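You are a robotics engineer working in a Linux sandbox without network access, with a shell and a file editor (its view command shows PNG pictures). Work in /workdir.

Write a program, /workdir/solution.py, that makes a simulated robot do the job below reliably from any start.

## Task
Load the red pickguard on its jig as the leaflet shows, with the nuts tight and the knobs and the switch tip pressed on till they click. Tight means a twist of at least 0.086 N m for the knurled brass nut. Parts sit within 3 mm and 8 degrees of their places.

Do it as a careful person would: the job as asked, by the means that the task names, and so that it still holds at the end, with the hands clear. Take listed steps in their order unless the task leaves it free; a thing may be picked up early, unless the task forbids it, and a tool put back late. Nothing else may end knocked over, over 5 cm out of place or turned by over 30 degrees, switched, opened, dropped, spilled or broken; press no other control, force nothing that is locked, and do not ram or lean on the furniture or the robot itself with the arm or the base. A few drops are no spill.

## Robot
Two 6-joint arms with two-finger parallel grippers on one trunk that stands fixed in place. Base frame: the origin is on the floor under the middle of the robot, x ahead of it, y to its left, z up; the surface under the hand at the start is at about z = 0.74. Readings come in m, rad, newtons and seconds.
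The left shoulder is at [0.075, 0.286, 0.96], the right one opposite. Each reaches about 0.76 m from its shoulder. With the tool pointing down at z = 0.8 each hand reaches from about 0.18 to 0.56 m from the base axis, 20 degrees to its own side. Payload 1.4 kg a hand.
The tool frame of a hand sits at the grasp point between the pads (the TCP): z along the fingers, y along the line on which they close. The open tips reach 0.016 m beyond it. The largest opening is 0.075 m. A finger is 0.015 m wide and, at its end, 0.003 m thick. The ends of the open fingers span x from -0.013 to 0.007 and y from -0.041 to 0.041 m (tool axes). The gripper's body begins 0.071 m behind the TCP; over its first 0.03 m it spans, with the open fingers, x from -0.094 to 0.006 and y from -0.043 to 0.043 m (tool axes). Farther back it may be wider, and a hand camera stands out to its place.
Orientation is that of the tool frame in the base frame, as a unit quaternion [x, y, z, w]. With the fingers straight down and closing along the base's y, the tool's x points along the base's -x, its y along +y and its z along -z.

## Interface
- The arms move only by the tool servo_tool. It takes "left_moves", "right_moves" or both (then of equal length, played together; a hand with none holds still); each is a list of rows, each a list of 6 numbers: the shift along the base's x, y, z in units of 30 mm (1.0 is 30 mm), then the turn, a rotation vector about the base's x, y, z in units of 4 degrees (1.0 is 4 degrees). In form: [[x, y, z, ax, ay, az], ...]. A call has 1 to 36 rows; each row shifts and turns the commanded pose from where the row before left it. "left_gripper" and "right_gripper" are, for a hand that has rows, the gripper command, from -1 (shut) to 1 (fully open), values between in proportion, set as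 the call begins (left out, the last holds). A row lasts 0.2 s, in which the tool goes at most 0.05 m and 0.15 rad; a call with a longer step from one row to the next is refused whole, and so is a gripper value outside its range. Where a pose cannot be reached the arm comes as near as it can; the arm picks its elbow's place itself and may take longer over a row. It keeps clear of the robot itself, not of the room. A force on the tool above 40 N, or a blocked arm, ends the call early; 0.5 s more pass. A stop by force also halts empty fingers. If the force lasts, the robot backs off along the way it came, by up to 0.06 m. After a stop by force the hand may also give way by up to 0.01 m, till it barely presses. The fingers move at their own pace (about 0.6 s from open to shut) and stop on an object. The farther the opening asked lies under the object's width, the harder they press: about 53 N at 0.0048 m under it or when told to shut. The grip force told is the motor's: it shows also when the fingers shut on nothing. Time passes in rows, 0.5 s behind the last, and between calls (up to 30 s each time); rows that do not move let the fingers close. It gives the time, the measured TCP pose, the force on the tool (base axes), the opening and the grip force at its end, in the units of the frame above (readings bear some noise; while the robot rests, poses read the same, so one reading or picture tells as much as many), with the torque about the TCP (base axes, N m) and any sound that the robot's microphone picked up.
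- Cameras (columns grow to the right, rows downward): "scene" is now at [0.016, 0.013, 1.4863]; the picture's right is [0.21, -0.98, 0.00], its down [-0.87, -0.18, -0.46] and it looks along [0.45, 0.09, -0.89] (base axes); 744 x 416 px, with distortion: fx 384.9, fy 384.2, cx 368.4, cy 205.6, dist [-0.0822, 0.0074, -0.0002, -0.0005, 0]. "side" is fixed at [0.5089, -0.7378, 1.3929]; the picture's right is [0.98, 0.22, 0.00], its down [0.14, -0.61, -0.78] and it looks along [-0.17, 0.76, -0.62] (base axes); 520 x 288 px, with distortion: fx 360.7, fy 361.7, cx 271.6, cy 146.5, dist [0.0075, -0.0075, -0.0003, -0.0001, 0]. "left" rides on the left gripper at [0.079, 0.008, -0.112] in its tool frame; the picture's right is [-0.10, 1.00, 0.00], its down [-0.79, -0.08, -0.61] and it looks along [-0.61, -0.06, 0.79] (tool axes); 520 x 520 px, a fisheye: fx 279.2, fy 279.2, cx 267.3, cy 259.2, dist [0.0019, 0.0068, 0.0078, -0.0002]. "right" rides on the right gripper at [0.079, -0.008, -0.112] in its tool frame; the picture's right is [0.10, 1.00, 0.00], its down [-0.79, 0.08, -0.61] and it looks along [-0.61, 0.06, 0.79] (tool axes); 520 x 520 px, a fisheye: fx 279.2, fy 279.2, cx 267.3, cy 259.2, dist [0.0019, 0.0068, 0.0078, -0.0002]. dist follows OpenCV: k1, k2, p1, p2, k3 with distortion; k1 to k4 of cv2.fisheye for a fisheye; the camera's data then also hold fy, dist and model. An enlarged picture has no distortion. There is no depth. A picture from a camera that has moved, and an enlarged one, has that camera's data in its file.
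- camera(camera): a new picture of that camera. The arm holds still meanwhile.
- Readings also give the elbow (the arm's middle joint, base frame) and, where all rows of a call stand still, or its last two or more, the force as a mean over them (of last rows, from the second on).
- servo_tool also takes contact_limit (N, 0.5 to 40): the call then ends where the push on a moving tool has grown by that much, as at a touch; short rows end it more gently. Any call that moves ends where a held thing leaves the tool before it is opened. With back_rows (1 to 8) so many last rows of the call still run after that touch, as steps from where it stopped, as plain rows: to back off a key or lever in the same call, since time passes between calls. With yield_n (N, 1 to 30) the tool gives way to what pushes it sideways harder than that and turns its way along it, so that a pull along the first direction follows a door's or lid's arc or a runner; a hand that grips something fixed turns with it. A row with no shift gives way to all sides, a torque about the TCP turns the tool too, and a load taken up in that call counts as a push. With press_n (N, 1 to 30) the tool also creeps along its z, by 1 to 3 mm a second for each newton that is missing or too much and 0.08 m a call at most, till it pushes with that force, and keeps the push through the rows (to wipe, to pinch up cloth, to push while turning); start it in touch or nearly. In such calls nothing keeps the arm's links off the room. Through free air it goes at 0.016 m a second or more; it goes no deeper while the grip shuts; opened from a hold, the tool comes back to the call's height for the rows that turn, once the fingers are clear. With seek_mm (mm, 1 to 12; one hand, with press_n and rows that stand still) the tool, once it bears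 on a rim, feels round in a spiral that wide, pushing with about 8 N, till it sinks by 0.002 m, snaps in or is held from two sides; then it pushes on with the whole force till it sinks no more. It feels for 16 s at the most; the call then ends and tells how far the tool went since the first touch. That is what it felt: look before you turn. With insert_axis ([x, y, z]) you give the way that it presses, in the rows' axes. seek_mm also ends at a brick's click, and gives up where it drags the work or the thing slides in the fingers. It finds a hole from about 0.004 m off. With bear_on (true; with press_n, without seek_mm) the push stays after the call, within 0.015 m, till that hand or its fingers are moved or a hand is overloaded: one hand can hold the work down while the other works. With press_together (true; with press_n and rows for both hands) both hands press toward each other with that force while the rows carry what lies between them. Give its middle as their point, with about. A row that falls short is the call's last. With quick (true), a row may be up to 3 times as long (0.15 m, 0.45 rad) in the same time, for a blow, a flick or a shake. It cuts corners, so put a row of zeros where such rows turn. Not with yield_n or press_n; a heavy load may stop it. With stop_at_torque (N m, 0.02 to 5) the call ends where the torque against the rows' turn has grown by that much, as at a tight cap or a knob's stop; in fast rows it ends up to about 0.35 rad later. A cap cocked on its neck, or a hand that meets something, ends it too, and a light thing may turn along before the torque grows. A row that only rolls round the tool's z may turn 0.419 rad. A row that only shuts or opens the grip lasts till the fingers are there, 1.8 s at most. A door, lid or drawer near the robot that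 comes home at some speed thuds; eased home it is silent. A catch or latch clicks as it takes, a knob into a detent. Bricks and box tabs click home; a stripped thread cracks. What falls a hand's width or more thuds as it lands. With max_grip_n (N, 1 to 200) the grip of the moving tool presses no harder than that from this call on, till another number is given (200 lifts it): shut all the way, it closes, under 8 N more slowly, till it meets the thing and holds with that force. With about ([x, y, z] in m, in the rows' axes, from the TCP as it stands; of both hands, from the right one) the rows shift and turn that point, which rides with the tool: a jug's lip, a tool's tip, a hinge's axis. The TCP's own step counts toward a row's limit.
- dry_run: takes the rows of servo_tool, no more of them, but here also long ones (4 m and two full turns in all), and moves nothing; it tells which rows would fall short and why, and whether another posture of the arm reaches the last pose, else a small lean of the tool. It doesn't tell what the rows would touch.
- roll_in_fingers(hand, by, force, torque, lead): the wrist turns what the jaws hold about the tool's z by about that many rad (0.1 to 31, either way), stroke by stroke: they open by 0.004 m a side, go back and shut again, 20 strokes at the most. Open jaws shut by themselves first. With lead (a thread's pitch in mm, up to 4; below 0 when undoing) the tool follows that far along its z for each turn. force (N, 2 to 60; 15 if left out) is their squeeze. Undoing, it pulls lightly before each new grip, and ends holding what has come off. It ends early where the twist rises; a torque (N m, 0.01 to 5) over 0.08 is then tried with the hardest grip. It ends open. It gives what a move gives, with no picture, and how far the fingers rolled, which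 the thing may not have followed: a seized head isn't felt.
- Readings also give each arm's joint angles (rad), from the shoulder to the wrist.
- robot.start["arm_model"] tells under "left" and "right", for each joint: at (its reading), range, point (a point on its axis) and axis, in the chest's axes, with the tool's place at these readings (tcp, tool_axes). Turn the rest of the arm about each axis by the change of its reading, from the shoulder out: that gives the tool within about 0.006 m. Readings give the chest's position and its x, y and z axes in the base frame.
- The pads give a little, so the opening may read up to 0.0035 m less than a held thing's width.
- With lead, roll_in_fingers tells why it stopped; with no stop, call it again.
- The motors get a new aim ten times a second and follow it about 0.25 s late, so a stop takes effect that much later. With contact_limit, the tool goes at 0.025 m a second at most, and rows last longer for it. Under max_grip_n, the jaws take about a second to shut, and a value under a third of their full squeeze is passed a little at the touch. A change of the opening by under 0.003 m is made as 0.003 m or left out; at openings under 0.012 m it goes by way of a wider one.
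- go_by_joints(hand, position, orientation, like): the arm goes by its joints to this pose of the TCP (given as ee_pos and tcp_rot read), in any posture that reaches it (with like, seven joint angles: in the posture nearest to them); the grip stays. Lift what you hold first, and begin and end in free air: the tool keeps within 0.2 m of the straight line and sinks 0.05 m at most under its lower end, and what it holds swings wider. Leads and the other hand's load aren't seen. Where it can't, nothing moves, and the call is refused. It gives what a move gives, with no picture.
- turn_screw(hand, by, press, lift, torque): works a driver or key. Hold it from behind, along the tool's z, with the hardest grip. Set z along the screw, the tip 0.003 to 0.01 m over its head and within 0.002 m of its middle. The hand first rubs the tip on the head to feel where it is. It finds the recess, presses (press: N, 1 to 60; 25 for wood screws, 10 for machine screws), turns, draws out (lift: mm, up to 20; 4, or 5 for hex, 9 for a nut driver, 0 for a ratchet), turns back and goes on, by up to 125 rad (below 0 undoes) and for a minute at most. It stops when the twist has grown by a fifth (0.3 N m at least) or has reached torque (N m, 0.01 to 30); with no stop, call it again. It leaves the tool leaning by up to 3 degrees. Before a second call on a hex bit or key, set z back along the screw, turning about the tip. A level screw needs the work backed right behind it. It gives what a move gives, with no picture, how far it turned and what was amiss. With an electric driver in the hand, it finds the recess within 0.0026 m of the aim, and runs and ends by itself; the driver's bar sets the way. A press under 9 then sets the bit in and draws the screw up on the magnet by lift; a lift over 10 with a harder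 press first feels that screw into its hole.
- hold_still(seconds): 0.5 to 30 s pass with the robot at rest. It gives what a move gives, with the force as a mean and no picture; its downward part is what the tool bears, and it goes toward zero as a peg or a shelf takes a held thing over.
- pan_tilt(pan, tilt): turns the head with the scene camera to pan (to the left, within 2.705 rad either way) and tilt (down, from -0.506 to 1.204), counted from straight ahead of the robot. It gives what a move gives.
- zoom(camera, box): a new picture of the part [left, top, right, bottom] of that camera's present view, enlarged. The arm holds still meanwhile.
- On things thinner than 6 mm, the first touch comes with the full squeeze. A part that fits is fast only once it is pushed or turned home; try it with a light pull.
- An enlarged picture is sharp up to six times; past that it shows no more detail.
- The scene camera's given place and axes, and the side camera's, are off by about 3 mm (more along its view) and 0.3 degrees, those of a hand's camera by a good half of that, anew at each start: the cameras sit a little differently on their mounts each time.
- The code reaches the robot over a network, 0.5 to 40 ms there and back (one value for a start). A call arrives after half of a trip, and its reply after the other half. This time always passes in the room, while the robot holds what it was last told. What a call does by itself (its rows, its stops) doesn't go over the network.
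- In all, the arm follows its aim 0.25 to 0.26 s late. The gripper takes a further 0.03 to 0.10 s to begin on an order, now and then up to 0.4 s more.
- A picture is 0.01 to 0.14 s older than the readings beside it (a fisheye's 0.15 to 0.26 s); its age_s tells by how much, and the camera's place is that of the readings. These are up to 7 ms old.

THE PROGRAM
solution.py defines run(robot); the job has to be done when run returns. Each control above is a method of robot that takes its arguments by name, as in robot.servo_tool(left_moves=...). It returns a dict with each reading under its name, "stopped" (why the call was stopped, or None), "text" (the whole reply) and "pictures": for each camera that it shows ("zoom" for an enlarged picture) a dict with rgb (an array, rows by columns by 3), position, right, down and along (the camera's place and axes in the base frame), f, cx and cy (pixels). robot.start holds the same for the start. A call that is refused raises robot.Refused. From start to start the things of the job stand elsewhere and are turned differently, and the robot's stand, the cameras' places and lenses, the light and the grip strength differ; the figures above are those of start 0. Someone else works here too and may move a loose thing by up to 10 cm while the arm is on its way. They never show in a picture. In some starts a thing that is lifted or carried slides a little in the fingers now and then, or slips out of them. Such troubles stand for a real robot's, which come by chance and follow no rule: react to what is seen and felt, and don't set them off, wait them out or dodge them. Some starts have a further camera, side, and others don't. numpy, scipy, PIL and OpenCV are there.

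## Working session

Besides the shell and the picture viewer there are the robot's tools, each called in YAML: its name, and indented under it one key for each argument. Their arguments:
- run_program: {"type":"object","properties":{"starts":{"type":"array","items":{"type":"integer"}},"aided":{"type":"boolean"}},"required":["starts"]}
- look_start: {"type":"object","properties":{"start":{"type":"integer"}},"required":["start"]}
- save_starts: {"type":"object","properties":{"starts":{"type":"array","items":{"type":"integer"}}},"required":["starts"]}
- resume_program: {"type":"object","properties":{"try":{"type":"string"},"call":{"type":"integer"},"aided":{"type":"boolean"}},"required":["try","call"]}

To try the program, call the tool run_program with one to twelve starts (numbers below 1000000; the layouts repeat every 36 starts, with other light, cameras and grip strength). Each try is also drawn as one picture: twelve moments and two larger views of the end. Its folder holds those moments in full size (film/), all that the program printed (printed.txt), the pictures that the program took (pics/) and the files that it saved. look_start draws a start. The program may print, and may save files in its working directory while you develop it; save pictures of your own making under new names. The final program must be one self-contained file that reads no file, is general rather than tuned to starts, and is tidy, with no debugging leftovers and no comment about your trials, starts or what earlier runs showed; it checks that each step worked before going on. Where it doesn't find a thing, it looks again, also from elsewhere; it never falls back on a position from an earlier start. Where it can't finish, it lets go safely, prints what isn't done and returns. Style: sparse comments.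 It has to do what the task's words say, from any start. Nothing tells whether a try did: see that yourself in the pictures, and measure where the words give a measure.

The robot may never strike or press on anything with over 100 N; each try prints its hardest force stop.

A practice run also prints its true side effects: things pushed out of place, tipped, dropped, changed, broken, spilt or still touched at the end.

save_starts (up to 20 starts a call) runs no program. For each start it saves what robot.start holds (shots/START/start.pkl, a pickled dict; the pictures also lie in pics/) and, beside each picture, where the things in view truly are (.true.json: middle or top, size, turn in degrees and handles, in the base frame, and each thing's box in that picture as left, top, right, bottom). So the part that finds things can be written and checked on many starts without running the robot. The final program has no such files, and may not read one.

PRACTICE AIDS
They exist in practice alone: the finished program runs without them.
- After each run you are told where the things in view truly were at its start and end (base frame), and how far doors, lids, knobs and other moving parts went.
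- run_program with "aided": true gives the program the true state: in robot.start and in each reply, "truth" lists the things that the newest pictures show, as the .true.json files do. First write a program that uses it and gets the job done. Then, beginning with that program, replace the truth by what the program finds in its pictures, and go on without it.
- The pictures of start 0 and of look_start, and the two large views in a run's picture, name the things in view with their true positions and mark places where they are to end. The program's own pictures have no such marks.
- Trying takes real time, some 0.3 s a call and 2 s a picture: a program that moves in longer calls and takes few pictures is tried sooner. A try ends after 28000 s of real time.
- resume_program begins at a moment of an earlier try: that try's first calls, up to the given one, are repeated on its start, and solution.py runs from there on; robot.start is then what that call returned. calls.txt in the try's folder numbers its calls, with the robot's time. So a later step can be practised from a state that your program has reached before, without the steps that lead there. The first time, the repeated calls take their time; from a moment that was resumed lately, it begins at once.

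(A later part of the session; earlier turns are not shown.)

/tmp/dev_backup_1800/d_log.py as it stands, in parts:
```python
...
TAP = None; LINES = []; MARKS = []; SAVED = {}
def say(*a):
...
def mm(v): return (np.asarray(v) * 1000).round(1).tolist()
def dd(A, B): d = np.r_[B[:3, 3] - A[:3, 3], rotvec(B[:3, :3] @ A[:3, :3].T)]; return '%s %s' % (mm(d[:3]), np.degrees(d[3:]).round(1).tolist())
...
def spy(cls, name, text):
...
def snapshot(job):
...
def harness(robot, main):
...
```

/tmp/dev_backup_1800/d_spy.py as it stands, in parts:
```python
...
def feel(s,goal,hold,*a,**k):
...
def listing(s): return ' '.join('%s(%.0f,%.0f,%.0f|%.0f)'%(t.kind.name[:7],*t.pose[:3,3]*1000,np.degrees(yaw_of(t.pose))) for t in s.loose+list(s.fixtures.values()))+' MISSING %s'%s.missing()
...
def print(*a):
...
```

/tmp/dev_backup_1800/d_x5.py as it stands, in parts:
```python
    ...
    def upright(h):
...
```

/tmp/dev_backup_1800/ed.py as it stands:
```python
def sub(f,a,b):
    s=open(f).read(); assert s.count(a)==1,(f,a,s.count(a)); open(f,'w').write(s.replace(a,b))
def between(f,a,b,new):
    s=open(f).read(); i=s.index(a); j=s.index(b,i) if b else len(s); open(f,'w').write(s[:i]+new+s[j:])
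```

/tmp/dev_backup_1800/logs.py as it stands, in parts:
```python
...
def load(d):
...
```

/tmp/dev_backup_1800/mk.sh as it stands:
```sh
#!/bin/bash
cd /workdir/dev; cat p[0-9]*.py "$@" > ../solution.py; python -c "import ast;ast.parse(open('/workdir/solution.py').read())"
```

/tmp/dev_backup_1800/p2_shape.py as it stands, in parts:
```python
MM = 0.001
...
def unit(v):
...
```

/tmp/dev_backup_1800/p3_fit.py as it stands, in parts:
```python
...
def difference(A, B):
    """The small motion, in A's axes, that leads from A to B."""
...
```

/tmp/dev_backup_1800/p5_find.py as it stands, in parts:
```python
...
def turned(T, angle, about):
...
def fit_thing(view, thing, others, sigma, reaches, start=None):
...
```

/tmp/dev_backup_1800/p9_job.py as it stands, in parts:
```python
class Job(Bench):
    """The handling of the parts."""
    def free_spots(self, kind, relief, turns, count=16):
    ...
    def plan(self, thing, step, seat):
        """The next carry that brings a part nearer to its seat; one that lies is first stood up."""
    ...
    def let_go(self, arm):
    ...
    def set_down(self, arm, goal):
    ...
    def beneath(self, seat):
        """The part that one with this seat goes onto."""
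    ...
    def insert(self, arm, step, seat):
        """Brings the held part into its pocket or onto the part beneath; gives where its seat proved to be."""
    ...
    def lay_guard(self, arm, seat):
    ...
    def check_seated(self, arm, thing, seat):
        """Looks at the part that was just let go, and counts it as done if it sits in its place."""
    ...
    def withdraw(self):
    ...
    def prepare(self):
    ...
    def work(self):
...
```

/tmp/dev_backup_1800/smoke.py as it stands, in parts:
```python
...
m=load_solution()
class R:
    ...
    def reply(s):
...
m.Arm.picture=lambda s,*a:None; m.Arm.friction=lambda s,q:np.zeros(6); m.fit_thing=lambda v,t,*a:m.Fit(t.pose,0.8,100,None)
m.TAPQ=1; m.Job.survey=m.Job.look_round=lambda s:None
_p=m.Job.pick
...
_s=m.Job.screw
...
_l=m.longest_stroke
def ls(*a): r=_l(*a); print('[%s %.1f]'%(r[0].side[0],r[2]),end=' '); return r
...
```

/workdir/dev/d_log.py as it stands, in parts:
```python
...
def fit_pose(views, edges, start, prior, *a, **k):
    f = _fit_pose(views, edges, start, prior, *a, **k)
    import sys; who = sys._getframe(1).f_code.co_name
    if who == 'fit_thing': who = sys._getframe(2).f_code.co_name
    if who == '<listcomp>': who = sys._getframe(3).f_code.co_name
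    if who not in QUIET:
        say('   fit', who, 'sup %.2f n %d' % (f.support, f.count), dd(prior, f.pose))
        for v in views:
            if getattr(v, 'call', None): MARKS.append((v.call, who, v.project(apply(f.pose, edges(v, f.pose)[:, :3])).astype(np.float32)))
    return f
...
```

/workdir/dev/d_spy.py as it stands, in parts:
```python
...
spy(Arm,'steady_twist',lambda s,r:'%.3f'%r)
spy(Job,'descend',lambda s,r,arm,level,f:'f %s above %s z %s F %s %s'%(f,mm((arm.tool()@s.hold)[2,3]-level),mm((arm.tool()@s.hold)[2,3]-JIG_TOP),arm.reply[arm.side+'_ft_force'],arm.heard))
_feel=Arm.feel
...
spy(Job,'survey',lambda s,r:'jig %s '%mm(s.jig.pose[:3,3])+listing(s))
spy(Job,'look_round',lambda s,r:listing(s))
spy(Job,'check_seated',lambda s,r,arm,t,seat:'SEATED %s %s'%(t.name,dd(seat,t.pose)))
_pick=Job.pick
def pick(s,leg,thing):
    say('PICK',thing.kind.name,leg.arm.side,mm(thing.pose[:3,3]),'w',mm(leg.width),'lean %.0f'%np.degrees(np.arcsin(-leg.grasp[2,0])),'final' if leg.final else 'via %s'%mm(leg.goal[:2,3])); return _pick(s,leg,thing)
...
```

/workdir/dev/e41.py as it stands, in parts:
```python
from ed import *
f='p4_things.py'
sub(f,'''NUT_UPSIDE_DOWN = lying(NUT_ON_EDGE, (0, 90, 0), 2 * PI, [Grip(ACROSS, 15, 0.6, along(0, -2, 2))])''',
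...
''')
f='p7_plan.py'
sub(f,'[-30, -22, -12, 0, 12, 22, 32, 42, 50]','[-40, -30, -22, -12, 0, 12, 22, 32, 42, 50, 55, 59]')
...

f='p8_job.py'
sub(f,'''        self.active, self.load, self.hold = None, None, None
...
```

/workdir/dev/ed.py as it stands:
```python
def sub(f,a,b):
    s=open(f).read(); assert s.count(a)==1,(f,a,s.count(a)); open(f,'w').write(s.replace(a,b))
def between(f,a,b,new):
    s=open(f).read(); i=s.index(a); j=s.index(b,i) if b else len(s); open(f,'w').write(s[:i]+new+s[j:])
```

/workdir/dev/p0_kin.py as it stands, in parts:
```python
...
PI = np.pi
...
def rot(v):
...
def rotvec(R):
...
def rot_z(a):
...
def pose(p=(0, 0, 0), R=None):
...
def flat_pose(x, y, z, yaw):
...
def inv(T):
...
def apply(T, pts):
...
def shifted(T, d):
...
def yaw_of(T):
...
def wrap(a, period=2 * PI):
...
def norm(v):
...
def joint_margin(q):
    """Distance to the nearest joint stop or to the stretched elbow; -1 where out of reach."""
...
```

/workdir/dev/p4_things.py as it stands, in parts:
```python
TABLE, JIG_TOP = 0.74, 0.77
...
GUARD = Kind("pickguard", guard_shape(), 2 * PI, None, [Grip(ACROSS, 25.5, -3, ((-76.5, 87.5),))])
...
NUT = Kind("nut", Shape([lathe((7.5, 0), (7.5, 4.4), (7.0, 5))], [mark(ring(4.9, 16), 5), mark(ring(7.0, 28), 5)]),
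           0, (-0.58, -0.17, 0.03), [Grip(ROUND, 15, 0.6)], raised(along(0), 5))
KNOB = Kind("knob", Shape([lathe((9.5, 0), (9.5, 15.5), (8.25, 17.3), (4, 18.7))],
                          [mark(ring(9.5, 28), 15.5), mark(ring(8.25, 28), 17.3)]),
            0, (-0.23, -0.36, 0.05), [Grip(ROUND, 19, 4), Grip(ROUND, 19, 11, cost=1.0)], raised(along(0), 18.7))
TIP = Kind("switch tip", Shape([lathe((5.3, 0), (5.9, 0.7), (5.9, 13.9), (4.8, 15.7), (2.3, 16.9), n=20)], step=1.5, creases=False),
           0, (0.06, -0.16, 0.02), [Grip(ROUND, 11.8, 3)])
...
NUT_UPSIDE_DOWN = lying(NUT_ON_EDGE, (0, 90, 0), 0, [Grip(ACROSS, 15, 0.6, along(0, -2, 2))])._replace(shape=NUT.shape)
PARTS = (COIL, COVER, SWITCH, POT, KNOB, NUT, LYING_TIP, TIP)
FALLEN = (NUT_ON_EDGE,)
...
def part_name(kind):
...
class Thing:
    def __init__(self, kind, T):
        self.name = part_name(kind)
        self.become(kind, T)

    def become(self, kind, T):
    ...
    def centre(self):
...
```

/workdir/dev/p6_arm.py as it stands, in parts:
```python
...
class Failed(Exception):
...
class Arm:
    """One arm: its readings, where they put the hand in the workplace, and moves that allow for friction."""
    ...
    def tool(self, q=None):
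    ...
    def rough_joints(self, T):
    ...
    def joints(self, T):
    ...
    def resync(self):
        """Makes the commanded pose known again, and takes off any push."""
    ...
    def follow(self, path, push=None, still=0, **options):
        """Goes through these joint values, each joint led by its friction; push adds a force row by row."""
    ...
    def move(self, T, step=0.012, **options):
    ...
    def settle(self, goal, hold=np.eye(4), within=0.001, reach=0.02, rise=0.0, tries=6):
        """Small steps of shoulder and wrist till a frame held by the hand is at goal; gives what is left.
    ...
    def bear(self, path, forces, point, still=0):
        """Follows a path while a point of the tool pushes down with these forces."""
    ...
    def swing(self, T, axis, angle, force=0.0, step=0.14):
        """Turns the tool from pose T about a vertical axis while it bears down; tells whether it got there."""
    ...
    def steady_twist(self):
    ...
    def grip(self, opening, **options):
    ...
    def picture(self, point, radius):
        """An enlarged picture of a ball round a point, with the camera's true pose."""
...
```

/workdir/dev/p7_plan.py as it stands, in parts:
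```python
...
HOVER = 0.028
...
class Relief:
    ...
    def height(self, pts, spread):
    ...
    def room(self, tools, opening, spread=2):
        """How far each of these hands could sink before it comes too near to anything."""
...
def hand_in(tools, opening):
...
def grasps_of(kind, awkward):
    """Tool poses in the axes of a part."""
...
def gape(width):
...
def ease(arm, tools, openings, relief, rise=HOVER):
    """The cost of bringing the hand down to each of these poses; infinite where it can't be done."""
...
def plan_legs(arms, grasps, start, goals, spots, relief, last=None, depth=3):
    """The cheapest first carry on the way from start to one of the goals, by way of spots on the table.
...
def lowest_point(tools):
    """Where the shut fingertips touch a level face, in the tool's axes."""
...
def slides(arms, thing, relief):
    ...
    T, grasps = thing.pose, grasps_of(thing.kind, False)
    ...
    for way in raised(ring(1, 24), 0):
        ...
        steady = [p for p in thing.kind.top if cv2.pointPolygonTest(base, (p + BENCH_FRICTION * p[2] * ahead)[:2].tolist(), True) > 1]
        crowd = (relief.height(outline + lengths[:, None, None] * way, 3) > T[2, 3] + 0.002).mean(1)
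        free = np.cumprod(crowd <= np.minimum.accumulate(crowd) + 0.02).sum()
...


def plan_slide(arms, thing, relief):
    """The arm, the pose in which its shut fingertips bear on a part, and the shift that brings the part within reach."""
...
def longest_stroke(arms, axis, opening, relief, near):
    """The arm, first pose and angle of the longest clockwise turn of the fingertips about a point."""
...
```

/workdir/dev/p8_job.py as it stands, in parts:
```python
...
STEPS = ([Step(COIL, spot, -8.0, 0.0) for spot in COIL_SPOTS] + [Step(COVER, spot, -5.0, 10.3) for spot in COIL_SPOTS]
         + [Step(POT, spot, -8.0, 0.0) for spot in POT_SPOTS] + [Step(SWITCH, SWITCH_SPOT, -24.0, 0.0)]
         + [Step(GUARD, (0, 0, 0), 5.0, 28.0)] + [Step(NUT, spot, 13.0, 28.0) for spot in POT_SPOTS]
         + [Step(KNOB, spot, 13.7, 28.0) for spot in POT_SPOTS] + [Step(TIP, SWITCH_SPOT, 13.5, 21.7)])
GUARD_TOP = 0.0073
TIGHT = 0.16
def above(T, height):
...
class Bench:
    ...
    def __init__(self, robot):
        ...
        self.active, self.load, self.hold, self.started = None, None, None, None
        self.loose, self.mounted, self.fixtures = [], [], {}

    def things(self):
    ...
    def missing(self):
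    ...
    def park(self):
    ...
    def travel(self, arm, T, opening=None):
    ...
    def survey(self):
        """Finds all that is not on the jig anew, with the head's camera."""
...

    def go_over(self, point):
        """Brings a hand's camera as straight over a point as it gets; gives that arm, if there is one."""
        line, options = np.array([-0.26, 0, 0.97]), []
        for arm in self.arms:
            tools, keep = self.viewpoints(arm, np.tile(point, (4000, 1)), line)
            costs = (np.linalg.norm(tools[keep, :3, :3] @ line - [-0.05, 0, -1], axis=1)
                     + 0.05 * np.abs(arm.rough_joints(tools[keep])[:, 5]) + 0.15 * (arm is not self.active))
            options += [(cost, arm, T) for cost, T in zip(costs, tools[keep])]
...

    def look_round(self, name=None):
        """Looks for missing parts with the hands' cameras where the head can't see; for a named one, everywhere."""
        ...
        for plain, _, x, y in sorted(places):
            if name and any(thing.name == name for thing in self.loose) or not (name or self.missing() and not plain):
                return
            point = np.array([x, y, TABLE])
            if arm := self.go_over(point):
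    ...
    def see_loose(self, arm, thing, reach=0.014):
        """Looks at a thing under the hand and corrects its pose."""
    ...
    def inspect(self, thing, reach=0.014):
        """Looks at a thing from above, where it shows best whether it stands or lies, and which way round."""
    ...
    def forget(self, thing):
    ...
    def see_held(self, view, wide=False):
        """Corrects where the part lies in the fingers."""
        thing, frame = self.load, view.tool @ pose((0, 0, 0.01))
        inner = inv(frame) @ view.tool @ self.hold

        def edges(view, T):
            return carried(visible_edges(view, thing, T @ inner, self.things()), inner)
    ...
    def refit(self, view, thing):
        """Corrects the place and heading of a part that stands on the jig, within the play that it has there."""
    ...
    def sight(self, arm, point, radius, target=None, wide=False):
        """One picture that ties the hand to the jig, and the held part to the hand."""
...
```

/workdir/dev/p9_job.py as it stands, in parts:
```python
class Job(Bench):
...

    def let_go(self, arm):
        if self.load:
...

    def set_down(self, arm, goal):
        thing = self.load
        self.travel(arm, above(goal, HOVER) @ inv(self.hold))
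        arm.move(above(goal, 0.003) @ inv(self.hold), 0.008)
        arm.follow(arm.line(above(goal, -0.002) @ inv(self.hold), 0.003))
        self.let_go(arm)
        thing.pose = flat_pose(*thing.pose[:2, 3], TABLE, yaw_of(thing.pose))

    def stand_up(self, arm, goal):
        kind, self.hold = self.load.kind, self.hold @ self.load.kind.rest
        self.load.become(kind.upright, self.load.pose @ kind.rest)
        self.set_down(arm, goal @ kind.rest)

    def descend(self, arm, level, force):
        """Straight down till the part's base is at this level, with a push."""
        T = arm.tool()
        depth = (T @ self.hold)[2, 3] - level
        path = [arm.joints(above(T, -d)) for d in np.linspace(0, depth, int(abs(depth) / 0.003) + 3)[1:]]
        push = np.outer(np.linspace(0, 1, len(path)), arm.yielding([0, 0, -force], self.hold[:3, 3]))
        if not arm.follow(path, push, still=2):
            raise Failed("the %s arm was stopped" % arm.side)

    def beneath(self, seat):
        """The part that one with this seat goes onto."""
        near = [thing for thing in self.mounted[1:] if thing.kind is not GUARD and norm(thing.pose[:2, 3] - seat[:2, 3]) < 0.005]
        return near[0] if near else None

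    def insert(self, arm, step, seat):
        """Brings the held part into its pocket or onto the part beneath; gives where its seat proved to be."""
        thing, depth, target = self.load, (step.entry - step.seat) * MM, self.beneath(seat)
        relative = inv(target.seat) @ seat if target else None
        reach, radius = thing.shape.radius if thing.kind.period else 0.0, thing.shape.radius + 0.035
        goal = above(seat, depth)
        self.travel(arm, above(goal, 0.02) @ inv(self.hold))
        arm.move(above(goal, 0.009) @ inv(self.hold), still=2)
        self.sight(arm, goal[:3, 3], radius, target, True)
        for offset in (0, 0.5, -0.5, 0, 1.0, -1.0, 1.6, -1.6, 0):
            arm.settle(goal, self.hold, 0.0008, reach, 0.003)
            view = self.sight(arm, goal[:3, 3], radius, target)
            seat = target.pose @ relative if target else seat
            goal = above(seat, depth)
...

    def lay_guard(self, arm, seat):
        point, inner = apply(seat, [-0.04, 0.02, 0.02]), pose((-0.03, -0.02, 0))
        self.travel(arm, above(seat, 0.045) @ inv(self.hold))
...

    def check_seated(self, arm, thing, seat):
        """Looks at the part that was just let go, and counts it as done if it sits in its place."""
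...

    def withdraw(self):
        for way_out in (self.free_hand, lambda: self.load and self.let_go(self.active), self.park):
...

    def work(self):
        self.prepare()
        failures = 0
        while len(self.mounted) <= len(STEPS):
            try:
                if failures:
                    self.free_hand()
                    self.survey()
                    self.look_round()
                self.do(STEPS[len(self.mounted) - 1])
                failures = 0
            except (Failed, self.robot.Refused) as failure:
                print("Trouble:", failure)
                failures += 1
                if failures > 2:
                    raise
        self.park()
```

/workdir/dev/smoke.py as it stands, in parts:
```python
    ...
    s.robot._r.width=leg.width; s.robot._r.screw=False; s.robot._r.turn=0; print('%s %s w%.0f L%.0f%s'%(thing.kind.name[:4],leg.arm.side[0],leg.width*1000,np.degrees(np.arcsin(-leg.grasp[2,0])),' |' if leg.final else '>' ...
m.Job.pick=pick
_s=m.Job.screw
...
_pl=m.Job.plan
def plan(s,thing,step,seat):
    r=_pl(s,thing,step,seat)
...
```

```bash
cd /workdir/dev && cat > e42.py <<'EOF'
from ed import *
f='p7_plan.py'
sub(f,'crowd = (relief.height(outline + lengths[:, None, None] * way, 3) > T[2, 3] + 0.002).mean(1)',
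      'crowd = (np.abs(relief.height(outline + lengths[:, None, None] * way, 3) - relief.height(T[:3, 3], 0)) > 0.002).mean(1)')
f='p8_job.py'
sub(f,'''            if name and any(thing.name == name for thing in self.loose) or not (name or self.missing() and not plain):
                return
''','''            enough = any(thing.name == name for thing in self.loose) if name else plain or not self.missing()
            if enough:
                return
''')
sub(f,'''        thing, frame = self.load, view.tool @ pose((0, 0, 0.01))
''','''        thing, frame = self.load, view.tool @ pose((0, 0, 0.01))
        if view.width < 0.003:
            raise Failed("the %s has slipped out" % thing.name)
''')
sub(f,'''        self.loose, self.mounted, self.fixtures = [], [], {}
''','''        self.loose, self.mounted, self.fixtures, self.failures = [], [], {}, 0
''')
f='p9_job.py'
between(f,'    def plan(','    def let_go(','''    def plan(self, thing, step, seat, *without):
        """The next carry that brings a part nearer to its seat; one that lies is first stood up."""
        kind, relief = thing.kind, self.relief(thing, self.beneath(seat), *without)
        spots = self.free_spots(kind, relief, np.arange(0, kind.period or 0.1, PI / 12 if kind.period == PI else PI / 6))
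        if kind.upright:
            tilts, lowered = np.radians([0, -8, 8, -15, 15]), 0.0015
            leaning = [pose((0, 0, -(kind.upright.shape.corners @ R[2]).min() - lowered), R)
                       for R in (rot(tilt * unit(rotvec(kind.rest[:3, :3]))) for tilt in tilts)]
            places = self.free_spots(kind.upright, relief, np.arange(0, 2 * PI, PI / 9), 9)
            goals = (places[:, None] @ leaning).reshape(-1, 4, 4) @ inv(kind.rest)
        else:
            lowered = -max(0.0, 1 - step.seat - min(grip.tips for grip in kind.grips)) * MM
            goals = np.array([seat @ pose((0, 0, -lowered), rot_z(a)) for a in np.arange(0, 2 * PI - 0.01, kind.period or PI / 12)])

        def last(arm):
            if kind is NUT:
                return 0.4 * np.maximum(1.2 - np.nan_to_num(arm.rough_joints(goals[:, None] @ grasps.poses)[..., 5]), 0)
            return np.tile(4 * tilts ** 2, len(places))[:, None] if kind.upright else np.zeros((1, 1))

        for awkward in (False, True):
            grasps = self.grasps(kind, awkward)
            if leg := plan_legs(self.arms, grasps, thing.pose, goals, spots, relief, last):
                return leg._replace(goal=above(leg.goal, lowered * leg.final))

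    def grasps(self, kind, awkward):
        """After a failure the costs are stirred, so that another grasp gets its turn."""
        grasps = grasps_of(kind, awkward)
        stir = np.random.default_rng(self.failures).uniform(0, 0.25 * self.failures, len(grasps.costs))
        return grasps._replace(costs=grasps.costs + stir - stir.min())

    def plan_direct(self, thing, goals, *without):
        return plan_legs(self.arms, self.grasps(thing.kind, True), thing.pose, goals, [], self.relief(thing, *without))

    def grasp(self, leg, thing):
        """Tells whether the fingers took hold of the part; not if it lies otherwise than was planned for."""
        arm, planned = leg.arm, thing.pose
        arm.drift = np.eye(4)
        self.travel(arm, above(thing.pose @ leg.grasp, HOVER), gape(leg.width))
        self.see_loose(arm, thing)
        if (np.abs(difference(planned, thing.pose)) > [0.008] * 3 + [0.2] * 3).any():
            return False
        T = thing.pose @ leg.grasp
        if leg.width > 0.06:
            clear = apply(thing.pose, thing.shape.corners)[:, 2].max() - hand_in(T[None], 0)[0, :, 2].min() + 0.004
            arm.move(above(T, clear))
            arm.settle(above(T, clear))
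            self.see_loose(arm, thing, 0.005)
            T = thing.pose @ leg.grasp
            arm.settle(above(T, clear), within=0.0007)
        arm.move(above(T, 0.004), 0.008)
        arm.move(T)
        arm.settle(T)
        arm.grip(0)
        if not leg.width - 0.004 < arm.width < leg.width + 0.002:
            raise Failed("the fingers did not close on the %s" % thing.name)
        hold = inv(arm.tool()) @ thing.pose
        self.load, self.hold = thing, shifted(hold, [0, inv(leg.grasp)[1, 3] - hold[1, 3], 0])
        return True

    def pick(self, leg, thing):
        arm = leg.arm
        if self.grasp(leg, thing):
            arm.move(above(arm.tool(), HOVER), still=2)
            self.see_held(arm.picture(apply(arm.tool() @ self.hold, thing.shape.centre), thing.shape.radius + 0.008), True)
        return self.load is thing

''')
between(f,'    def set_down(','    def beneath(','''    def set_down(self, arm, goal):
        thing = self.load
        self.travel(arm, above(goal, HOVER) @ inv(self.hold))
        arm.move(above(goal, 0.003) @ inv(self.hold), 0.008)
        arm.follow(arm.line(above(goal, -0.002) @ inv(self.hold), 0.003))
        self.let_go(arm)
        thing.pose = flat_pose(*thing.pose[:2, 3], goal[2, 3] if thing.kind is GUARD else TABLE, yaw_of(thing.pose))

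    def put_aside(self, arm):
        """Takes the held part up and puts it on a free spot; the pickguard goes back on its stand."""
        arm.move(above(arm.tool(), HOVER), 0.006)
        if self.load.kind is GUARD:
            return self.set_down(arm, self.fixtures["stand"].pose)
        relief = self.relief()
        spots = self.free_spots(self.load.kind, relief, np.arange(0, 2 * PI, PI / 12))
        costs = ease(arm, spots @ inv(self.hold), gape(arm.width), relief) if len(spots) else [np.inf]
        if not np.isfinite(min(costs)):
            raise Failed("there is no room to put the %s down" % self.load.name)
        self.set_down(arm, spots[np.argmin(costs)])

    def stand_up(self, arm, goal):
        kind, self.hold = self.load.kind, self.hold @ self.load.kind.rest
        self.load.become(kind.upright, self.load.pose @ kind.rest)
        self.set_down(arm, goal @ kind.rest)

    def slide(self, thing):
        """Draws a part over the bench with the shut fingertips on its top."""
        arm, T, shift = plan_slide(self.arms, thing, self.relief(thing))
        tips, arm.drift = lowest_point(T), np.eye(4)
        point = apply(inv(thing.pose) @ T, tips)
        self.travel(arm, above(T, HOVER), 0.0)
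        self.see_loose(arm, thing)
        T = shifted(T, apply(thing.pose, point) - apply(T, tips))
        arm.move(above(T, 0.005), 0.008)
        arm.settle(above(T, 0.003) @ pose(tips), pose(tips), reach=0.0)
        arm.bear([arm.joints(T)] * 4, np.linspace(0, 2.5, 4), tips)
        arm.bear(arm.line(shifted(T, shift), 0.004), 2.5, tips)
        thing.pose = shifted(thing.pose, (apply(arm.tool(), tips) - apply(T, tips)) * [1, 1, 0])
        arm.move(above(arm.tool(), HOVER), 0.008)
        self.inspect(thing, 0.025)

    def make_way(self, thing, step, seat):
        """Moves another part that is in the way of this one, or else slides this one to where it can be grasped."""
        def gap(other):
            return min(norm(other.centre() - point) for point in (thing.centre(), seat[:3, 3]))

        for other in sorted((other for other in self.loose if other is not thing and other.kind is not GUARD), key=gap)[:4]:
            if self.plan(thing, step, seat, other):
                spots = self.free_spots(other.kind, self.relief(), np.arange(0, 2 * PI, PI / 6), 8)
                if len(spots) and (leg := self.plan_direct(other, spots)):
                    return self.pick(leg, other) and self.set_down(leg.arm, leg.goal)
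        self.slide(thing)

    def descend(self, arm, level, force):
        """Straight down till the part's base is at this level, with a push."""
        T = arm.tool()
        depth = (T @ self.hold)[2, 3] - level
        path = [arm.joints(above(T, -d)) for d in np.linspace(0, depth, int(abs(depth) / 0.003) + 3)[1:]]
        if not arm.bear(path, np.linspace(0, force, len(path)), self.hold[:3, 3], 2):
            raise Failed("the %s arm was stopped" % arm.side)

''')
between(f,'    def insert(','    def lay_guard(','''    def insert(self, arm, step):
        """Brings the held part into its pocket or onto the part beneath."""
        thing, depth, target = self.load, (step.entry - step.seat) * MM, self.beneath(self.load.seat)
        relative = inv(target.seat) @ thing.seat if target else None
        reach, radius = thing.shape.radius if thing.kind.period else 0.0, thing.shape.radius + 0.035
        goal, sunk = above(thing.seat, depth), 0.0
        self.travel(arm, above(goal, 0.02) @ inv(self.hold))
        arm.move(above(goal, 0.009) @ inv(self.hold), still=2)
        self.sight(arm, goal[:3, 3], radius, target, True)
        for attempt, offset in enumerate(np.repeat([0, 0.6, -0.6, 1.3, -1.3], 2) * MM):
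            if attempt or thing.pose[2, 2] < np.cos(0.04):
                arm.move(above(goal, 0.005) @ inv(self.hold))
            arm.settle(goal, self.hold, 0.0008, reach, 0.003)
            view = self.sight(arm, goal[:3, 3], radius, target)
            thing.seat = target.pose @ relative if target else thing.seat
            goal = above(thing.seat, depth)
            # A part that rested on the rim but seemed lower is that much nearer to the camera than it looks.
            ray = (goal - view.T)[:3, 3]
            aim = shifted(goal, unit(ray * [1, 1, 0]) * offset - attempt % 2 * np.clip(sunk, -0.002, 0.002) * ray / ray[2])
            arm.settle(aim, self.hold, 0.0004, reach, 0.002, 8)
            if arm.feel(aim, self.hold, reach, 0.002):
                self.descend(arm, *((thing.seat[2, 3] + 0.002, 0.0) if thing.kind is NUT else (thing.seat[2, 3] - 0.001, 1.5)))
            drift = arm.drift
            self.sight(arm, goal[:3, 3], radius)
            if thing.kind is not NUT:
                arm.drift = drift
            sunk = goal[2, 3] - thing.pose[2, 3]
            if sunk > min(0.6 * depth, depth - 0.005):
                return
        raise Failed("the %s does not go into its place" % thing.name)

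    def clicked(self):
        return any(word in arm.heard for arm in self.arms for word in ("snap", "click"))

    def press(self, arm):
        """Pushes the held part on, harder and harder, till it clicks."""
        for force in (5, 9, 13, 17, 21, 25 + 2 * self.failures):
            if not self.clicked():
                self.descend(arm, (arm.tool() @ self.hold)[2, 3] - 0.002, force)
        self.let_go(arm)
        if not self.clicked():
            raise Failed("the %s does not click" % self.started.name)

    def start_nut(self, arm):
        """Gives the held nut its first turn; one that slides over the thread is upside down, and is put aside."""
        nut, seat = self.load, self.load.seat
        if arm.feel(above(seat, -0.002), self.hold, 0.0, 0.002, 6):
            self.sight(arm, seat[:3, 3], 0.04)
            if nut.pose[2, 3] < seat[2, 3] - 0.0035:
                self.started = None
                self.put_aside(arm)
                return nut.become(NUT_UPSIDE_DOWN, pose(nut.pose[:3, 3]))
        P, angles = arm.tool() @ self.hold, -0.07 * np.arange(1, 50)
        T = flat_pose(*seat[:2, 3], P[2, 3], yaw_of(P)) @ inv(self.hold)
        tools = np.array([turned(T, a, seat[:3, 3]) for a in angles])
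        free = np.isfinite(ease(arm, tools, 0.029, self.relief(self.beneath(seat)), 0.006)) & (joint_margin(arm.rough_joints(tools)) > 0.07)
        arm.swing(T, np.r_[seat[:2, 3], P[2, 3]], angles[max(0, np.r_[free, False].argmin() - 1)], 4.0)
        self.let_go(arm)
        nut.pose = seat

    def tighten(self, nut):
        """Turns a nut that is on its thread stroke by stroke, the last ones in short parts, till the twist rises."""
        axis = np.r_[nut.seat[:2, 3], JIG_TOP + GUARD_TOP + 0.002]
        arm, first, angle = longest_stroke(self.arms, axis, 0.029, self.relief(nut, self.beneath(nut.seat)), self.active)
        self.travel(arm, above(first, HOVER), 0.027)
        arm.move(above(first, 0.003))
        parts, earlier = int(np.ceil(angle / 0.42)), []
        for stroke in range(int(60 / angle) + 2):
            if stroke < 2 or stroke % 2:
                arm.settle(first, reach=0.0)
                view = self.sight(arm, axis, 0.04)
                nut.pose = fit_thing(view, nut, self.things(), [0.0004, 0.0004, 0.003] + [0.01] * 3, (14, 9, 5, 3)).pose
            arm.settle(first, within=0.0007, reach=0.0)
            arm.grip(0)
            if not 0.011 < arm.width < 0.017:
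                raise Failed("the fingers did not close on the nut")
            T, twists = above(first, (arm.tool() - first)[2, 3]), np.full(parts, 0.1)
            if (stroke + 1) * angle < 22 and nut.pose[2, 3] > JIG_TOP + GUARD_TOP + 0.002:
                arm.swing(T, axis, -angle, 4.0)
            else:
                usual = np.median(earlier, 0) if len(earlier) > 1 else twists.copy()
                for i in range(parts):
                    if not arm.swing(turned(T, -i * angle / parts, axis), axis, -angle / parts, 4.0):
                        break
                    twists[i] = arm.twist
                    if arm.twist > usual[i] + TIGHT and arm.steady_twist() > usual[i] + TIGHT:
                        return self.let_go(arm)
                earlier.append(twists)
            arm.follow([arm.q])
            arm.grip(0.027)
            back = wrap(yaw_of(first) - yaw_of(arm.tool()) - angle / 2) + angle / 2
            arm.swing(above(turned(first, -back, axis), 0.002), axis, back)
        raise Failed("the nut does not get tight")

''')
sub(f,'''    def lay_guard(self, arm, seat):
        point,''','''    def lay_guard(self, arm):
        seat = self.load.seat
        point,''')
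between(f,'    def check_seated(','    def withdraw(','''    def check_seated(self):
        """Looks at the part that was just let go, and counts it as done if it sits in its place."""
        thing = self.started
        seat = thing.pose = thing.seat if thing.kind is not NUT else pose(np.r_[thing.seat[:2, 3], JIG_TOP + GUARD_TOP])
        view = self.sight(self.active, seat[:3, 3], thing.shape.radius + 0.035)
        fit = fit_thing(view, thing, self.things(), [0.001, 0.001, 0.002] + [0.03] * 3, (14, 9, 5, 3, 2.5))
        miss = difference(seat, fit.pose)
        if fit.support < 0.3 or norm(miss[:3]) > 0.0025 or norm(miss[3:5]) > 0.08:
            thing.pose = fit.pose
            raise Failed("the %s does not sit in its place" % thing.name)
        thing.pose = above(seat, miss[2] * (not thing.kind.period or thing.kind is GUARD))
        self.refit(view, thing)
        self.loose.remove(thing)
        self.mounted.append(thing)
        self.started = None

    def mount(self, arm, step, seat):
        thing, self.load.seat = self.load, seat
        for each in self.arms:
            each.heard = ""
        if step.kind is GUARD:
            self.lay_guard(arm)
        else:
            self.insert(arm, step)
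        self.started = thing
        if step.kind is NUT:
            self.start_nut(arm)
            if thing.kind is NUT_UPSIDE_DOWN:
                return
            self.tighten(thing)
        elif step.kind in (KNOB, TIP):
            self.press(arm)
        else:
            self.let_go(arm)
        self.check_seated()

    def resume(self, step):
        """Looks how a part stands that was left at its seat, and finishes it; else it is to be picked up again."""
        thing, seat = self.started, self.started.seat
        view = self.sight(self.go_over(seat[:3, 3], 0.5), seat[:3, 3], thing.shape.radius + 0.035)
        starts = [above(seat, h * MM) for h in np.arange(-6 * (step.kind is NUT), step.entry - step.seat + 2, 3)]
        fit = max((fit_thing(view, thing, self.things(), [0.002, 0.002, 0.002, 0.1, 0.1, 0.05], (14, 9, 6, 4, 2.5), T) for T in starts),
                  key=lambda fit: fit.support)
        if fit.support < 0.37:
            self.forget(thing)
        thing.pose, miss = fit.pose, difference(seat, fit.pose)
        on_post = norm(miss[:2]) < 0.002 and miss[2] < 0.006
        if on_post and step.kind is NUT:
            self.tighten(thing)
        elif on_post and step.kind in (KNOB, TIP):
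            thing.pose = above(seat, miss[2])
            leg = self.plan_direct(thing, thing.pose[None], self.beneath(seat))
            if not (leg and self.grasp(leg, thing)):
                raise Failed("the %s can't be pressed on" % thing.name)
            self.press(leg.arm)
        elif norm(miss[:3]) > 0.0025 or norm(miss[3:5]) > 0.08:
            self.started = None
            return
        self.check_seated()

    def do(self, step):
        seat = self.jig.pose @ flat_pose(step.spot[0] * MM, step.spot[1] * MM, step.seat * MM, np.radians(step.spot[2]))
        done, handled = len(self.mounted), self.started
        if self.started:
            self.resume(step)
        for _ in range(14):
            if len(self.mounted) > done:
                return
            parts = sorted((thing for thing in self.loose if thing.name == step.kind.name),
                           key=lambda thing: (thing is not handled, thing.pose[0, 3]))
            if not parts:
                raise Failed("the %s is not to be found" % step.kind.name)
            plans = ((thing, self.plan(thing, step, seat)) for thing in parts)
            thing, leg = next((pair for pair in plans if pair[1]), (parts[0], None))
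            if thing is not handled and thing.kind is not GUARD and (self.failures or thing.kind.upright):
                self.inspect(thing)
            elif leg is None:
                self.make_way(thing, step, seat)
            elif self.pick(leg, thing):
                if not leg.final:
                    self.set_down(leg.arm, leg.goal)
                elif thing.kind.upright:
                    self.stand_up(leg.arm, leg.goal)
                    self.inspect(thing)
                else:
                    self.mount(leg.arm, step, leg.goal)
            handled = thing
        if len(self.mounted) == done:
            raise Failed("the %s can't be brought to the jig" % step.kind.name)

    def free_hand(self):
        """Puts down what the hand still holds, and takes the hand up."""
        arm, thing = self.active, self.load
        if arm is None:
            return
        slipped = arm.width < 0.004 or "left the tool" in str(arm.stop)
        arm.resync()
        if thing and slipped:
            self.load, thing.pose = None, arm.tool() @ self.hold
            if thing.seat is not None and norm((thing.pose - thing.seat)[:2, 3]) < 0.01:
                self.started = thing
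            elif thing is not self.started:
                self.loose.remove(thing)
        if self.load and thing is not self.started:
            self.put_aside(arm)
        elif self.load or slipped or arm.opening < 0.001 or self.relief().room(arm.tool()[None], arm.width)[0] < 0.015:
            self.let_go(arm)

''')
between(f,'    def work(','','''    def work(self):
        self.prepare()
        while len(self.mounted) <= len(STEPS):
            step = STEPS[len(self.mounted) - 1]
            try:
                if self.failures:
                    self.free_hand()
                    if not self.started:
                        self.survey()
                        self.look_round(step.kind.name)
                self.do(step)
                self.failures = 0
            except (Failed, self.robot.Refused) as failure:
                print("Trouble:", failure)
                self.failures += 1
                if self.failures > 6:
                    raise
        self.park()
''')
f='p8_job.py'
sub(f,'''    def go_over(self, point):
        """Brings a hand's camera as straight over a point as it gets; gives that arm, if there is one."""
        line, options = np.array([-0.26, 0, 0.97]), []
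''','''    def go_over(self, point, slant=0.05):
        """Brings a hand's camera over a point, as nearly at this slant as it gets; gives that arm, if there is one."""
        line, options = np.array([-0.26, 0, 0.97]), []
''')
sub(f,'''            costs = (np.linalg.norm(tools[keep, :3, :3] @ line - [-0.05, 0, -1], axis=1)
''','''            costs = (np.abs(np.arccos(-tools[keep, 2, :3] @ line) - slant)
''')
sub('p4_things.py','''        self.name = part_name(kind)
''','''        self.name, self.seat = part_name(kind), None
''')
f='d_spy.py'
sub(f,"'f %s above %s z %s F %s %s'%(f,mm((arm.tool()@s.hold)[2,3]-level),mm((arm.tool()@s.hold)[2,3]-JIG_TOP),arm.reply[arm.side+'_ft_force'],arm.heard)","'f %s above %s z %s F %s %s'%(f,mm((arm.tool()@s.hold)[2,3]-level),mm((arm.tool()@s.hold)[2,3]-JIG_TOP),TAP.log[-1][2].get(arm.side+'_ft_force'),arm.heard)")
sub(f,"spy(Job,'look_round',lambda s,r:listing(s))","spy(Job,'look_round',lambda s,r,*a:listing(s))\nspy(Job,'inspect',lambda s,r,t,*a:'%s %s %.0f'%(t.kind.name,mm(t.pose[:3,3]),np.degrees(yaw_of(t.pose))))\nspy(Job,'slide',lambda s,r,t:'SLID')\nspy(Job,'stand_up',lambda s,r,*a:'STOOD')\nspy(Job,'put_aside',lambda s,r,*a:'ASIDE')\nspy(Job,'resume',lambda s,r,*a:'RESUMED')")
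sub(f,"lambda s,r,arm,t,seat:'SEATED %s %s'%(t.name,dd(seat,t.pose))","lambda s,r:'SEATED %s %s'%(s.mounted[-1].name,dd(s.mounted[-1].seat,s.mounted[-1].pose))")
sub(f,"_pick=Job.pick\n","_pick=Job.grasp\n"); sub(f,"Job.pick=pick","Job.grasp=pick")
sub('d_log.py',"+ PARTS\n","+ PARTS + FALLEN + (NUT_UPSIDE_DOWN,)\n")
sub('d_log.py',"if who == '<listcomp>'","if who in ('<listcomp>', '<genexpr>')")
EOF
python e42.py && ./mk.sh d_log.py d_spy.py d_main.py && sed -n 60,100p smoke.py | cut -c1-260
```

```text
_p=m.Job.pick
def pick(s,leg,thing):
    s.robot._r.width=leg.width; s.robot._r.screw=False; s.robot._r.turn=0; print('%s %s w%.0f L%.0f%s'%(thing.kind.name[:4],leg.arm.side[0],leg.width*1000,np.degrees(np.arcsin(-leg.grasp[2,0])),' |' if leg.final else '>'),end=' ',flush=True); return _p(s,leg,t
m.Job.pick=pick
_s=m.Job.screw
def screw(s,*a): s.robot._r.screw=True; return _s(s,*a)
m.Job.screw=screw
_l=m.longest_stroke
def ls(*a): r=_l(*a); print('[%s %.1f]'%(r[0].side[0],r[2]),end=' '); return r
m.longest_stroke=ls
_pl=m.Job.plan
def plan(s,thing,step,seat):
    r=_pl(s,thing,step,seat)
    if r is None:
        rel=s.relief(thing,s.beneath(seat)); G=m.upright_grasps(thing.kind); T=thing.pose@G.poses; print('\n  NO PLAN',thing.name,m.mm(thing.pose[:3,3]),'%.0f'%np.degrees(m.yaw_of(thing.pose)),'J',m.mm(s.jig.pose[:2,3]))
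        for a in s.arms:
            mg=np.minimum(m.joint_margin(a.rough_joints(T)),m.joint_margin(a.rough_joints(m.pose((0,0,m.HOVER))@T))); ok=mg>0.035
            print('   ',a.side,'d %.3f'%m.norm(thing.pose[:2,3]-m.ARM_ROOT[a.side][:2]),'margin %.2f'%mg.max(),'reach',ok.sum(),'room',m.mm(rel.room(T[ok],m.gape(G.widths[ok])).max()) if ok.any() else '', 'finite',np.isfinite(m.ease(a,T,G.widths,rel)).sum(),'a
        if STOP: raise KeyboardInterrupt
    return r
m.Job.plan=plan; STOP=True
for st in map(int,sys.argv[1:] if __name__=="__main__" else []):
    m.TAP=m.Tap(R(st)); m.TAP._r.screw=False; job=m.Job(m.TAP); t0=time.time(); m.LINES.append('')
    def prepare(s):
        for arm in s.arms: arm.follow(m.eased(arm.q,m.PARKED[arm.side],arm.side))
        layout(s,st)
    m.Job.prepare=prepare; print('\n==',st)
    try: job.work()
    except KeyboardInterrupt: pass
    except m.Failed as e: print('FAILED',e); job.withdraw()
    print('\nsim %.0f cpu %.0f calls %d'%(m.TAP.t,time.time()-t0,len(m.TAP.log)))
open('/workdir/pics/trace.txt','w').write('\n'.join(m.LINES))
```

```bash
cd /workdir/dev && python - <<'EOF'
from ed import *
f='smoke.py'
between(f,'_s=m.Job.screw','_l=m.longest','''_s=m.Job.start_nut
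def screw(s,*a): s.robot._r.screw=True; return _s(s,*a)
m.Job.start_nut=screw
m.Job.inspect=lambda s,t,*a:print('(i%s)'%('' if s.go_over(t.centre()) else ' NONE'),end='')
_f=m.Arm.feel
m.Arm.feel=lambda s,g,h,r,k,n=12:False if n==6 else _f(s,g,h,r,k,n)
m.Job.clicked=lambda s:True
_ps=m.plan_slide
def ps(arms,t,rel):
    t0=time.time(); r=_ps(arms,t,rel); print('\\n  SLIDE',t.name,m.mm(t.pose[:2,3]),r[0].side,'tilt %.0f'%np.degrees(np.arccos(-r[1][2,2])),m.mm(r[2][:2]),'%.0fs'%(time.time()-t0)); return r
m.plan_slide=ps
''')
between(f,'_pl=m.Job.plan','for st in map','')
sub(f,'m.Job.survey=m.Job.look_round=lambda s:None','m.Job.survey=m.Job.look_round=lambda s,*a:None')
sub(f,"print('%s %s w%.0f L%.0f%s'%(thing.kind.name[:4],leg.arm.side[0],leg.width*1000,np.degrees(np.arcsin(-leg.grasp[2,0])),' |' if leg.final else '>'),end=' ',flush=True)",
"print('%s%s%.0f%s'%(thing.kind.name[:3],leg.arm.side[0].upper(),np.degrees(np.arcsin(-leg.grasp[2,0])),'' if leg.final else '>'),end=' ',flush=True)")
sub(f,"def ls(*a): r=_l(*a); print('[%s %.1f]'%(r[0].side[0],r[2]),end=' '); return r","def ls(*a): return _l(*a)")
EOF
(timeout 570 python smoke.py 0 2 6 8 > /tmp/s1.txt 2>&1 &  timeout 570 python smoke.py 11 15 16 17 > /tmp/s2.txt 2>&1; wait); cat /tmp/s1.txt /tmp/s2.txt | cut -c1-330 | grep -v '^$' | tail -50
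```

```text
== 0
coiR32 coiR22 coiR12 covL22 covR22 covR42 potR-22> potL-0 potL-0 potR-0 swiL-0 picL-12 nutL-22 nutR-0 /workdir/solution.py:1492: RuntimeWarning: invalid value encountered in arccos
  costs = (np.abs(np.arccos(-tools[keep, 2, :3] @ line) - slant)
  SLIDE nut [170.0, -149.0] right tilt 45 [-0.0, -100.0] 17s
(i)nutR-12 knoR-0 knoR-0 knoR22 (i)lyiL-0> lyiL-30 (i)swiR-0 
sim 1345 cpu 132 calls 609
== 2
coiL22 coiL42 coiR50 covL50 covR42> covL22 
  SLIDE cover [740.0, -95.0] right tilt 55 [-58.0, -15.5] 1s
(i)covR50> covL22 potL-0 potL-0 potR42 swiL-0 picL-0 nutL-0 nutL-0 nutL-0 knoL22 knoL-0 knoR-0 (i)lyiR42 (i)swiL22 
sim 1403 cpu 72 calls 601
== 6
coiL32 coiR32 coiR32 covL42 covR-0> covL-0 covR32 potR12 potL-0 potR-0 swiL-12 picL-0 nutR-22 nutR-0 nutR-0 knoR-12 knoR-0 knoR-0 (i)
  SLIDE switch tip [259.6, 93.6] left tilt 30 [-60.0, 0.0] 7s
(i)lyiL-12> lyiL-30 (i)swiR-0 
sim 1430 cpu 78 calls 612
== 8
coiL32 coiR42 
  SLIDE coil [704.4, -219.1] right tilt 28 [-96.6, 25.9] 1s
(i)coiR32 covL-12 covR-0> covL-0 covR22 potL-0 potR-0 potR-0 swiL-0 picL-0 nutL-0 nutR-0 nutR-0 knoR-0 knoR-0 knoR-0 (i)lyiR12> lyiR-30 (i)swiL-0 
sim 1379 cpu 58 calls 600
== 11
coiR-0> coiL-0 coiL32 /workdir/solution.py:1492: RuntimeWarning: invalid value encountered in arccos
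  costs = (np.abs(np.arccos(-tools[keep, 2, :3] @ line) - slant)
  SLIDE coil [602.0, -210.0] right tilt 10 [-60.0, 0.0] 1s
(i)coiR32 covL12 covL42 covR32 potL-0 potR-0 potR59> potL-0 swiL-0 picL-0 nutL-0 nutR-0 nutR-0 knoR-22 knoR-0 knoR-0 (i)lyiL50 (i)swiL-0 
sim 1387 cpu 114 calls 596
== 15
coiL42 coiR42 coiR32 covR22> covL32 covR22> covL-22 
  SLIDE cover [719.0, -333.0] right tilt 45 [-50.0, 86.6] 1s
(i)covR32> covL-0 potL22 potL-0 potR-0 swiL32 picL-0 nutR22 nutR-0 nutR-0 knoR22 knoR-0 knoR-0 (i)lyiR50> lyiL-30 (i)swiL32 
sim 1482 cpu 66 calls 667
== 16
coiL22 coiL12 coiR32 covL42 covR42 covR22 potL-0 potL-0 potR50> potR-0 swiL-0 picL-0 nutR-0 nutR-0 nutR-0 knoR-0 knoR-0 knoR50 (i)lyiL12> lyiL-22 (i)swiL-0 
sim 1381 cpu 61 calls 597
== 17
coiR32> coiL22 coiR50> coiL32 
  SLIDE coil [777.0, -84.0] right tilt 65 [-96.6, -25.9] 1s
(i)coiR42> coiL22 covL42 covR22> covL-0 covR50> covL-0 potL-0 potR32 potL42 swiL12 picL-0 nutL-0 nutL-0 nutR-12 knoL-0 knoL22 knoL22 (i)lyiL32> lyiL-30 (i)swiL-0 
sim 1537 cpu 71 calls 665
```

```bash
cd /workdir/dev && sed -i 's/line, options = np.array(\[-0.26, 0, 0.97\]), \[\]/line, options = unit(np.array([-0.26, 0, 0.97])), []/' p8_job.py && cat > d_x9.py <<'EOF'
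def main(robot):
    global slides
    job=Job(robot); job.prepare()
    def seat_of(step): return job.jig.pose @ flat_pose(step.spot[0]*MM, step.spot[1]*MM, step.seat*MM, np.radians(step.spot[2]))
    def attempt(name,f):
        snapshot(job); say('TEST',name)
        try: f()
        except Failed as e:
            print('FAILED',name,e); job.free_hand(); job.survey()
    for step in (STEPS[0],STEPS[3],STEPS[11],STEPS[17]):
        for thing in [t for t in job.loose if t.name==step.kind.name]:
            if thing in job.loose and not job.plan(thing,step,seat_of(step)):
                print('slide',thing.name,mm(thing.pose[:2,3])); attempt('slide',lambda:job.slide(thing)); print('  to',mm(thing.pose[:2,3]))
    def erect(thing,step):
        job.inspect(thing)
        for _ in range(7):
            if not thing.kind.upright: return print('stands',thing.name)
            leg=job.plan(thing,step,seat_of(step))
            if leg is None: job.make_way(thing,step,seat_of(step))
            elif job.pick(leg,thing):
                if leg.final: job.stand_up(leg.arm,leg.goal); job.inspect(thing); print('  now',thing.kind.name)
                else: job.set_down(leg.arm,leg.goal)
    for thing in [t for t in job.loose if t.name==TIP.name]: attempt('tip',lambda:erect(thing,STEPS[17]))
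    nuts=sorted([t for t in job.loose if t.name=='nut'],key=lambda t:abs(t.pose[0,3]-0.4))
    nuts[0].become(NUT_UPSIDE_DOWN,pose(nuts[0].pose[:3,3])); attempt('nut',lambda:erect(nuts[0],STEPS[11]))
    cover=sorted([t for t in job.loose if t.name=='cover'],key=lambda t:abs(t.pose[0,3]-0.4))[0]
    old=slides
    slides=lambda arms,t,rel:[o for o in old(arms,t,rel) if abs(unit(o[2])@t.pose[:3,0])<0.2 and norm(o[2])>0.03]
    print('across',mm(cover.pose[:2,3])); attempt('across',lambda:job.slide(cover)); print('  to',mm(cover.pose[:2,3]))
    job.park()
def run(robot): harness(robot,main)
EOF
./mk.sh d_log.py d_spy.py d_x9.py
```

```text
(no output)
```

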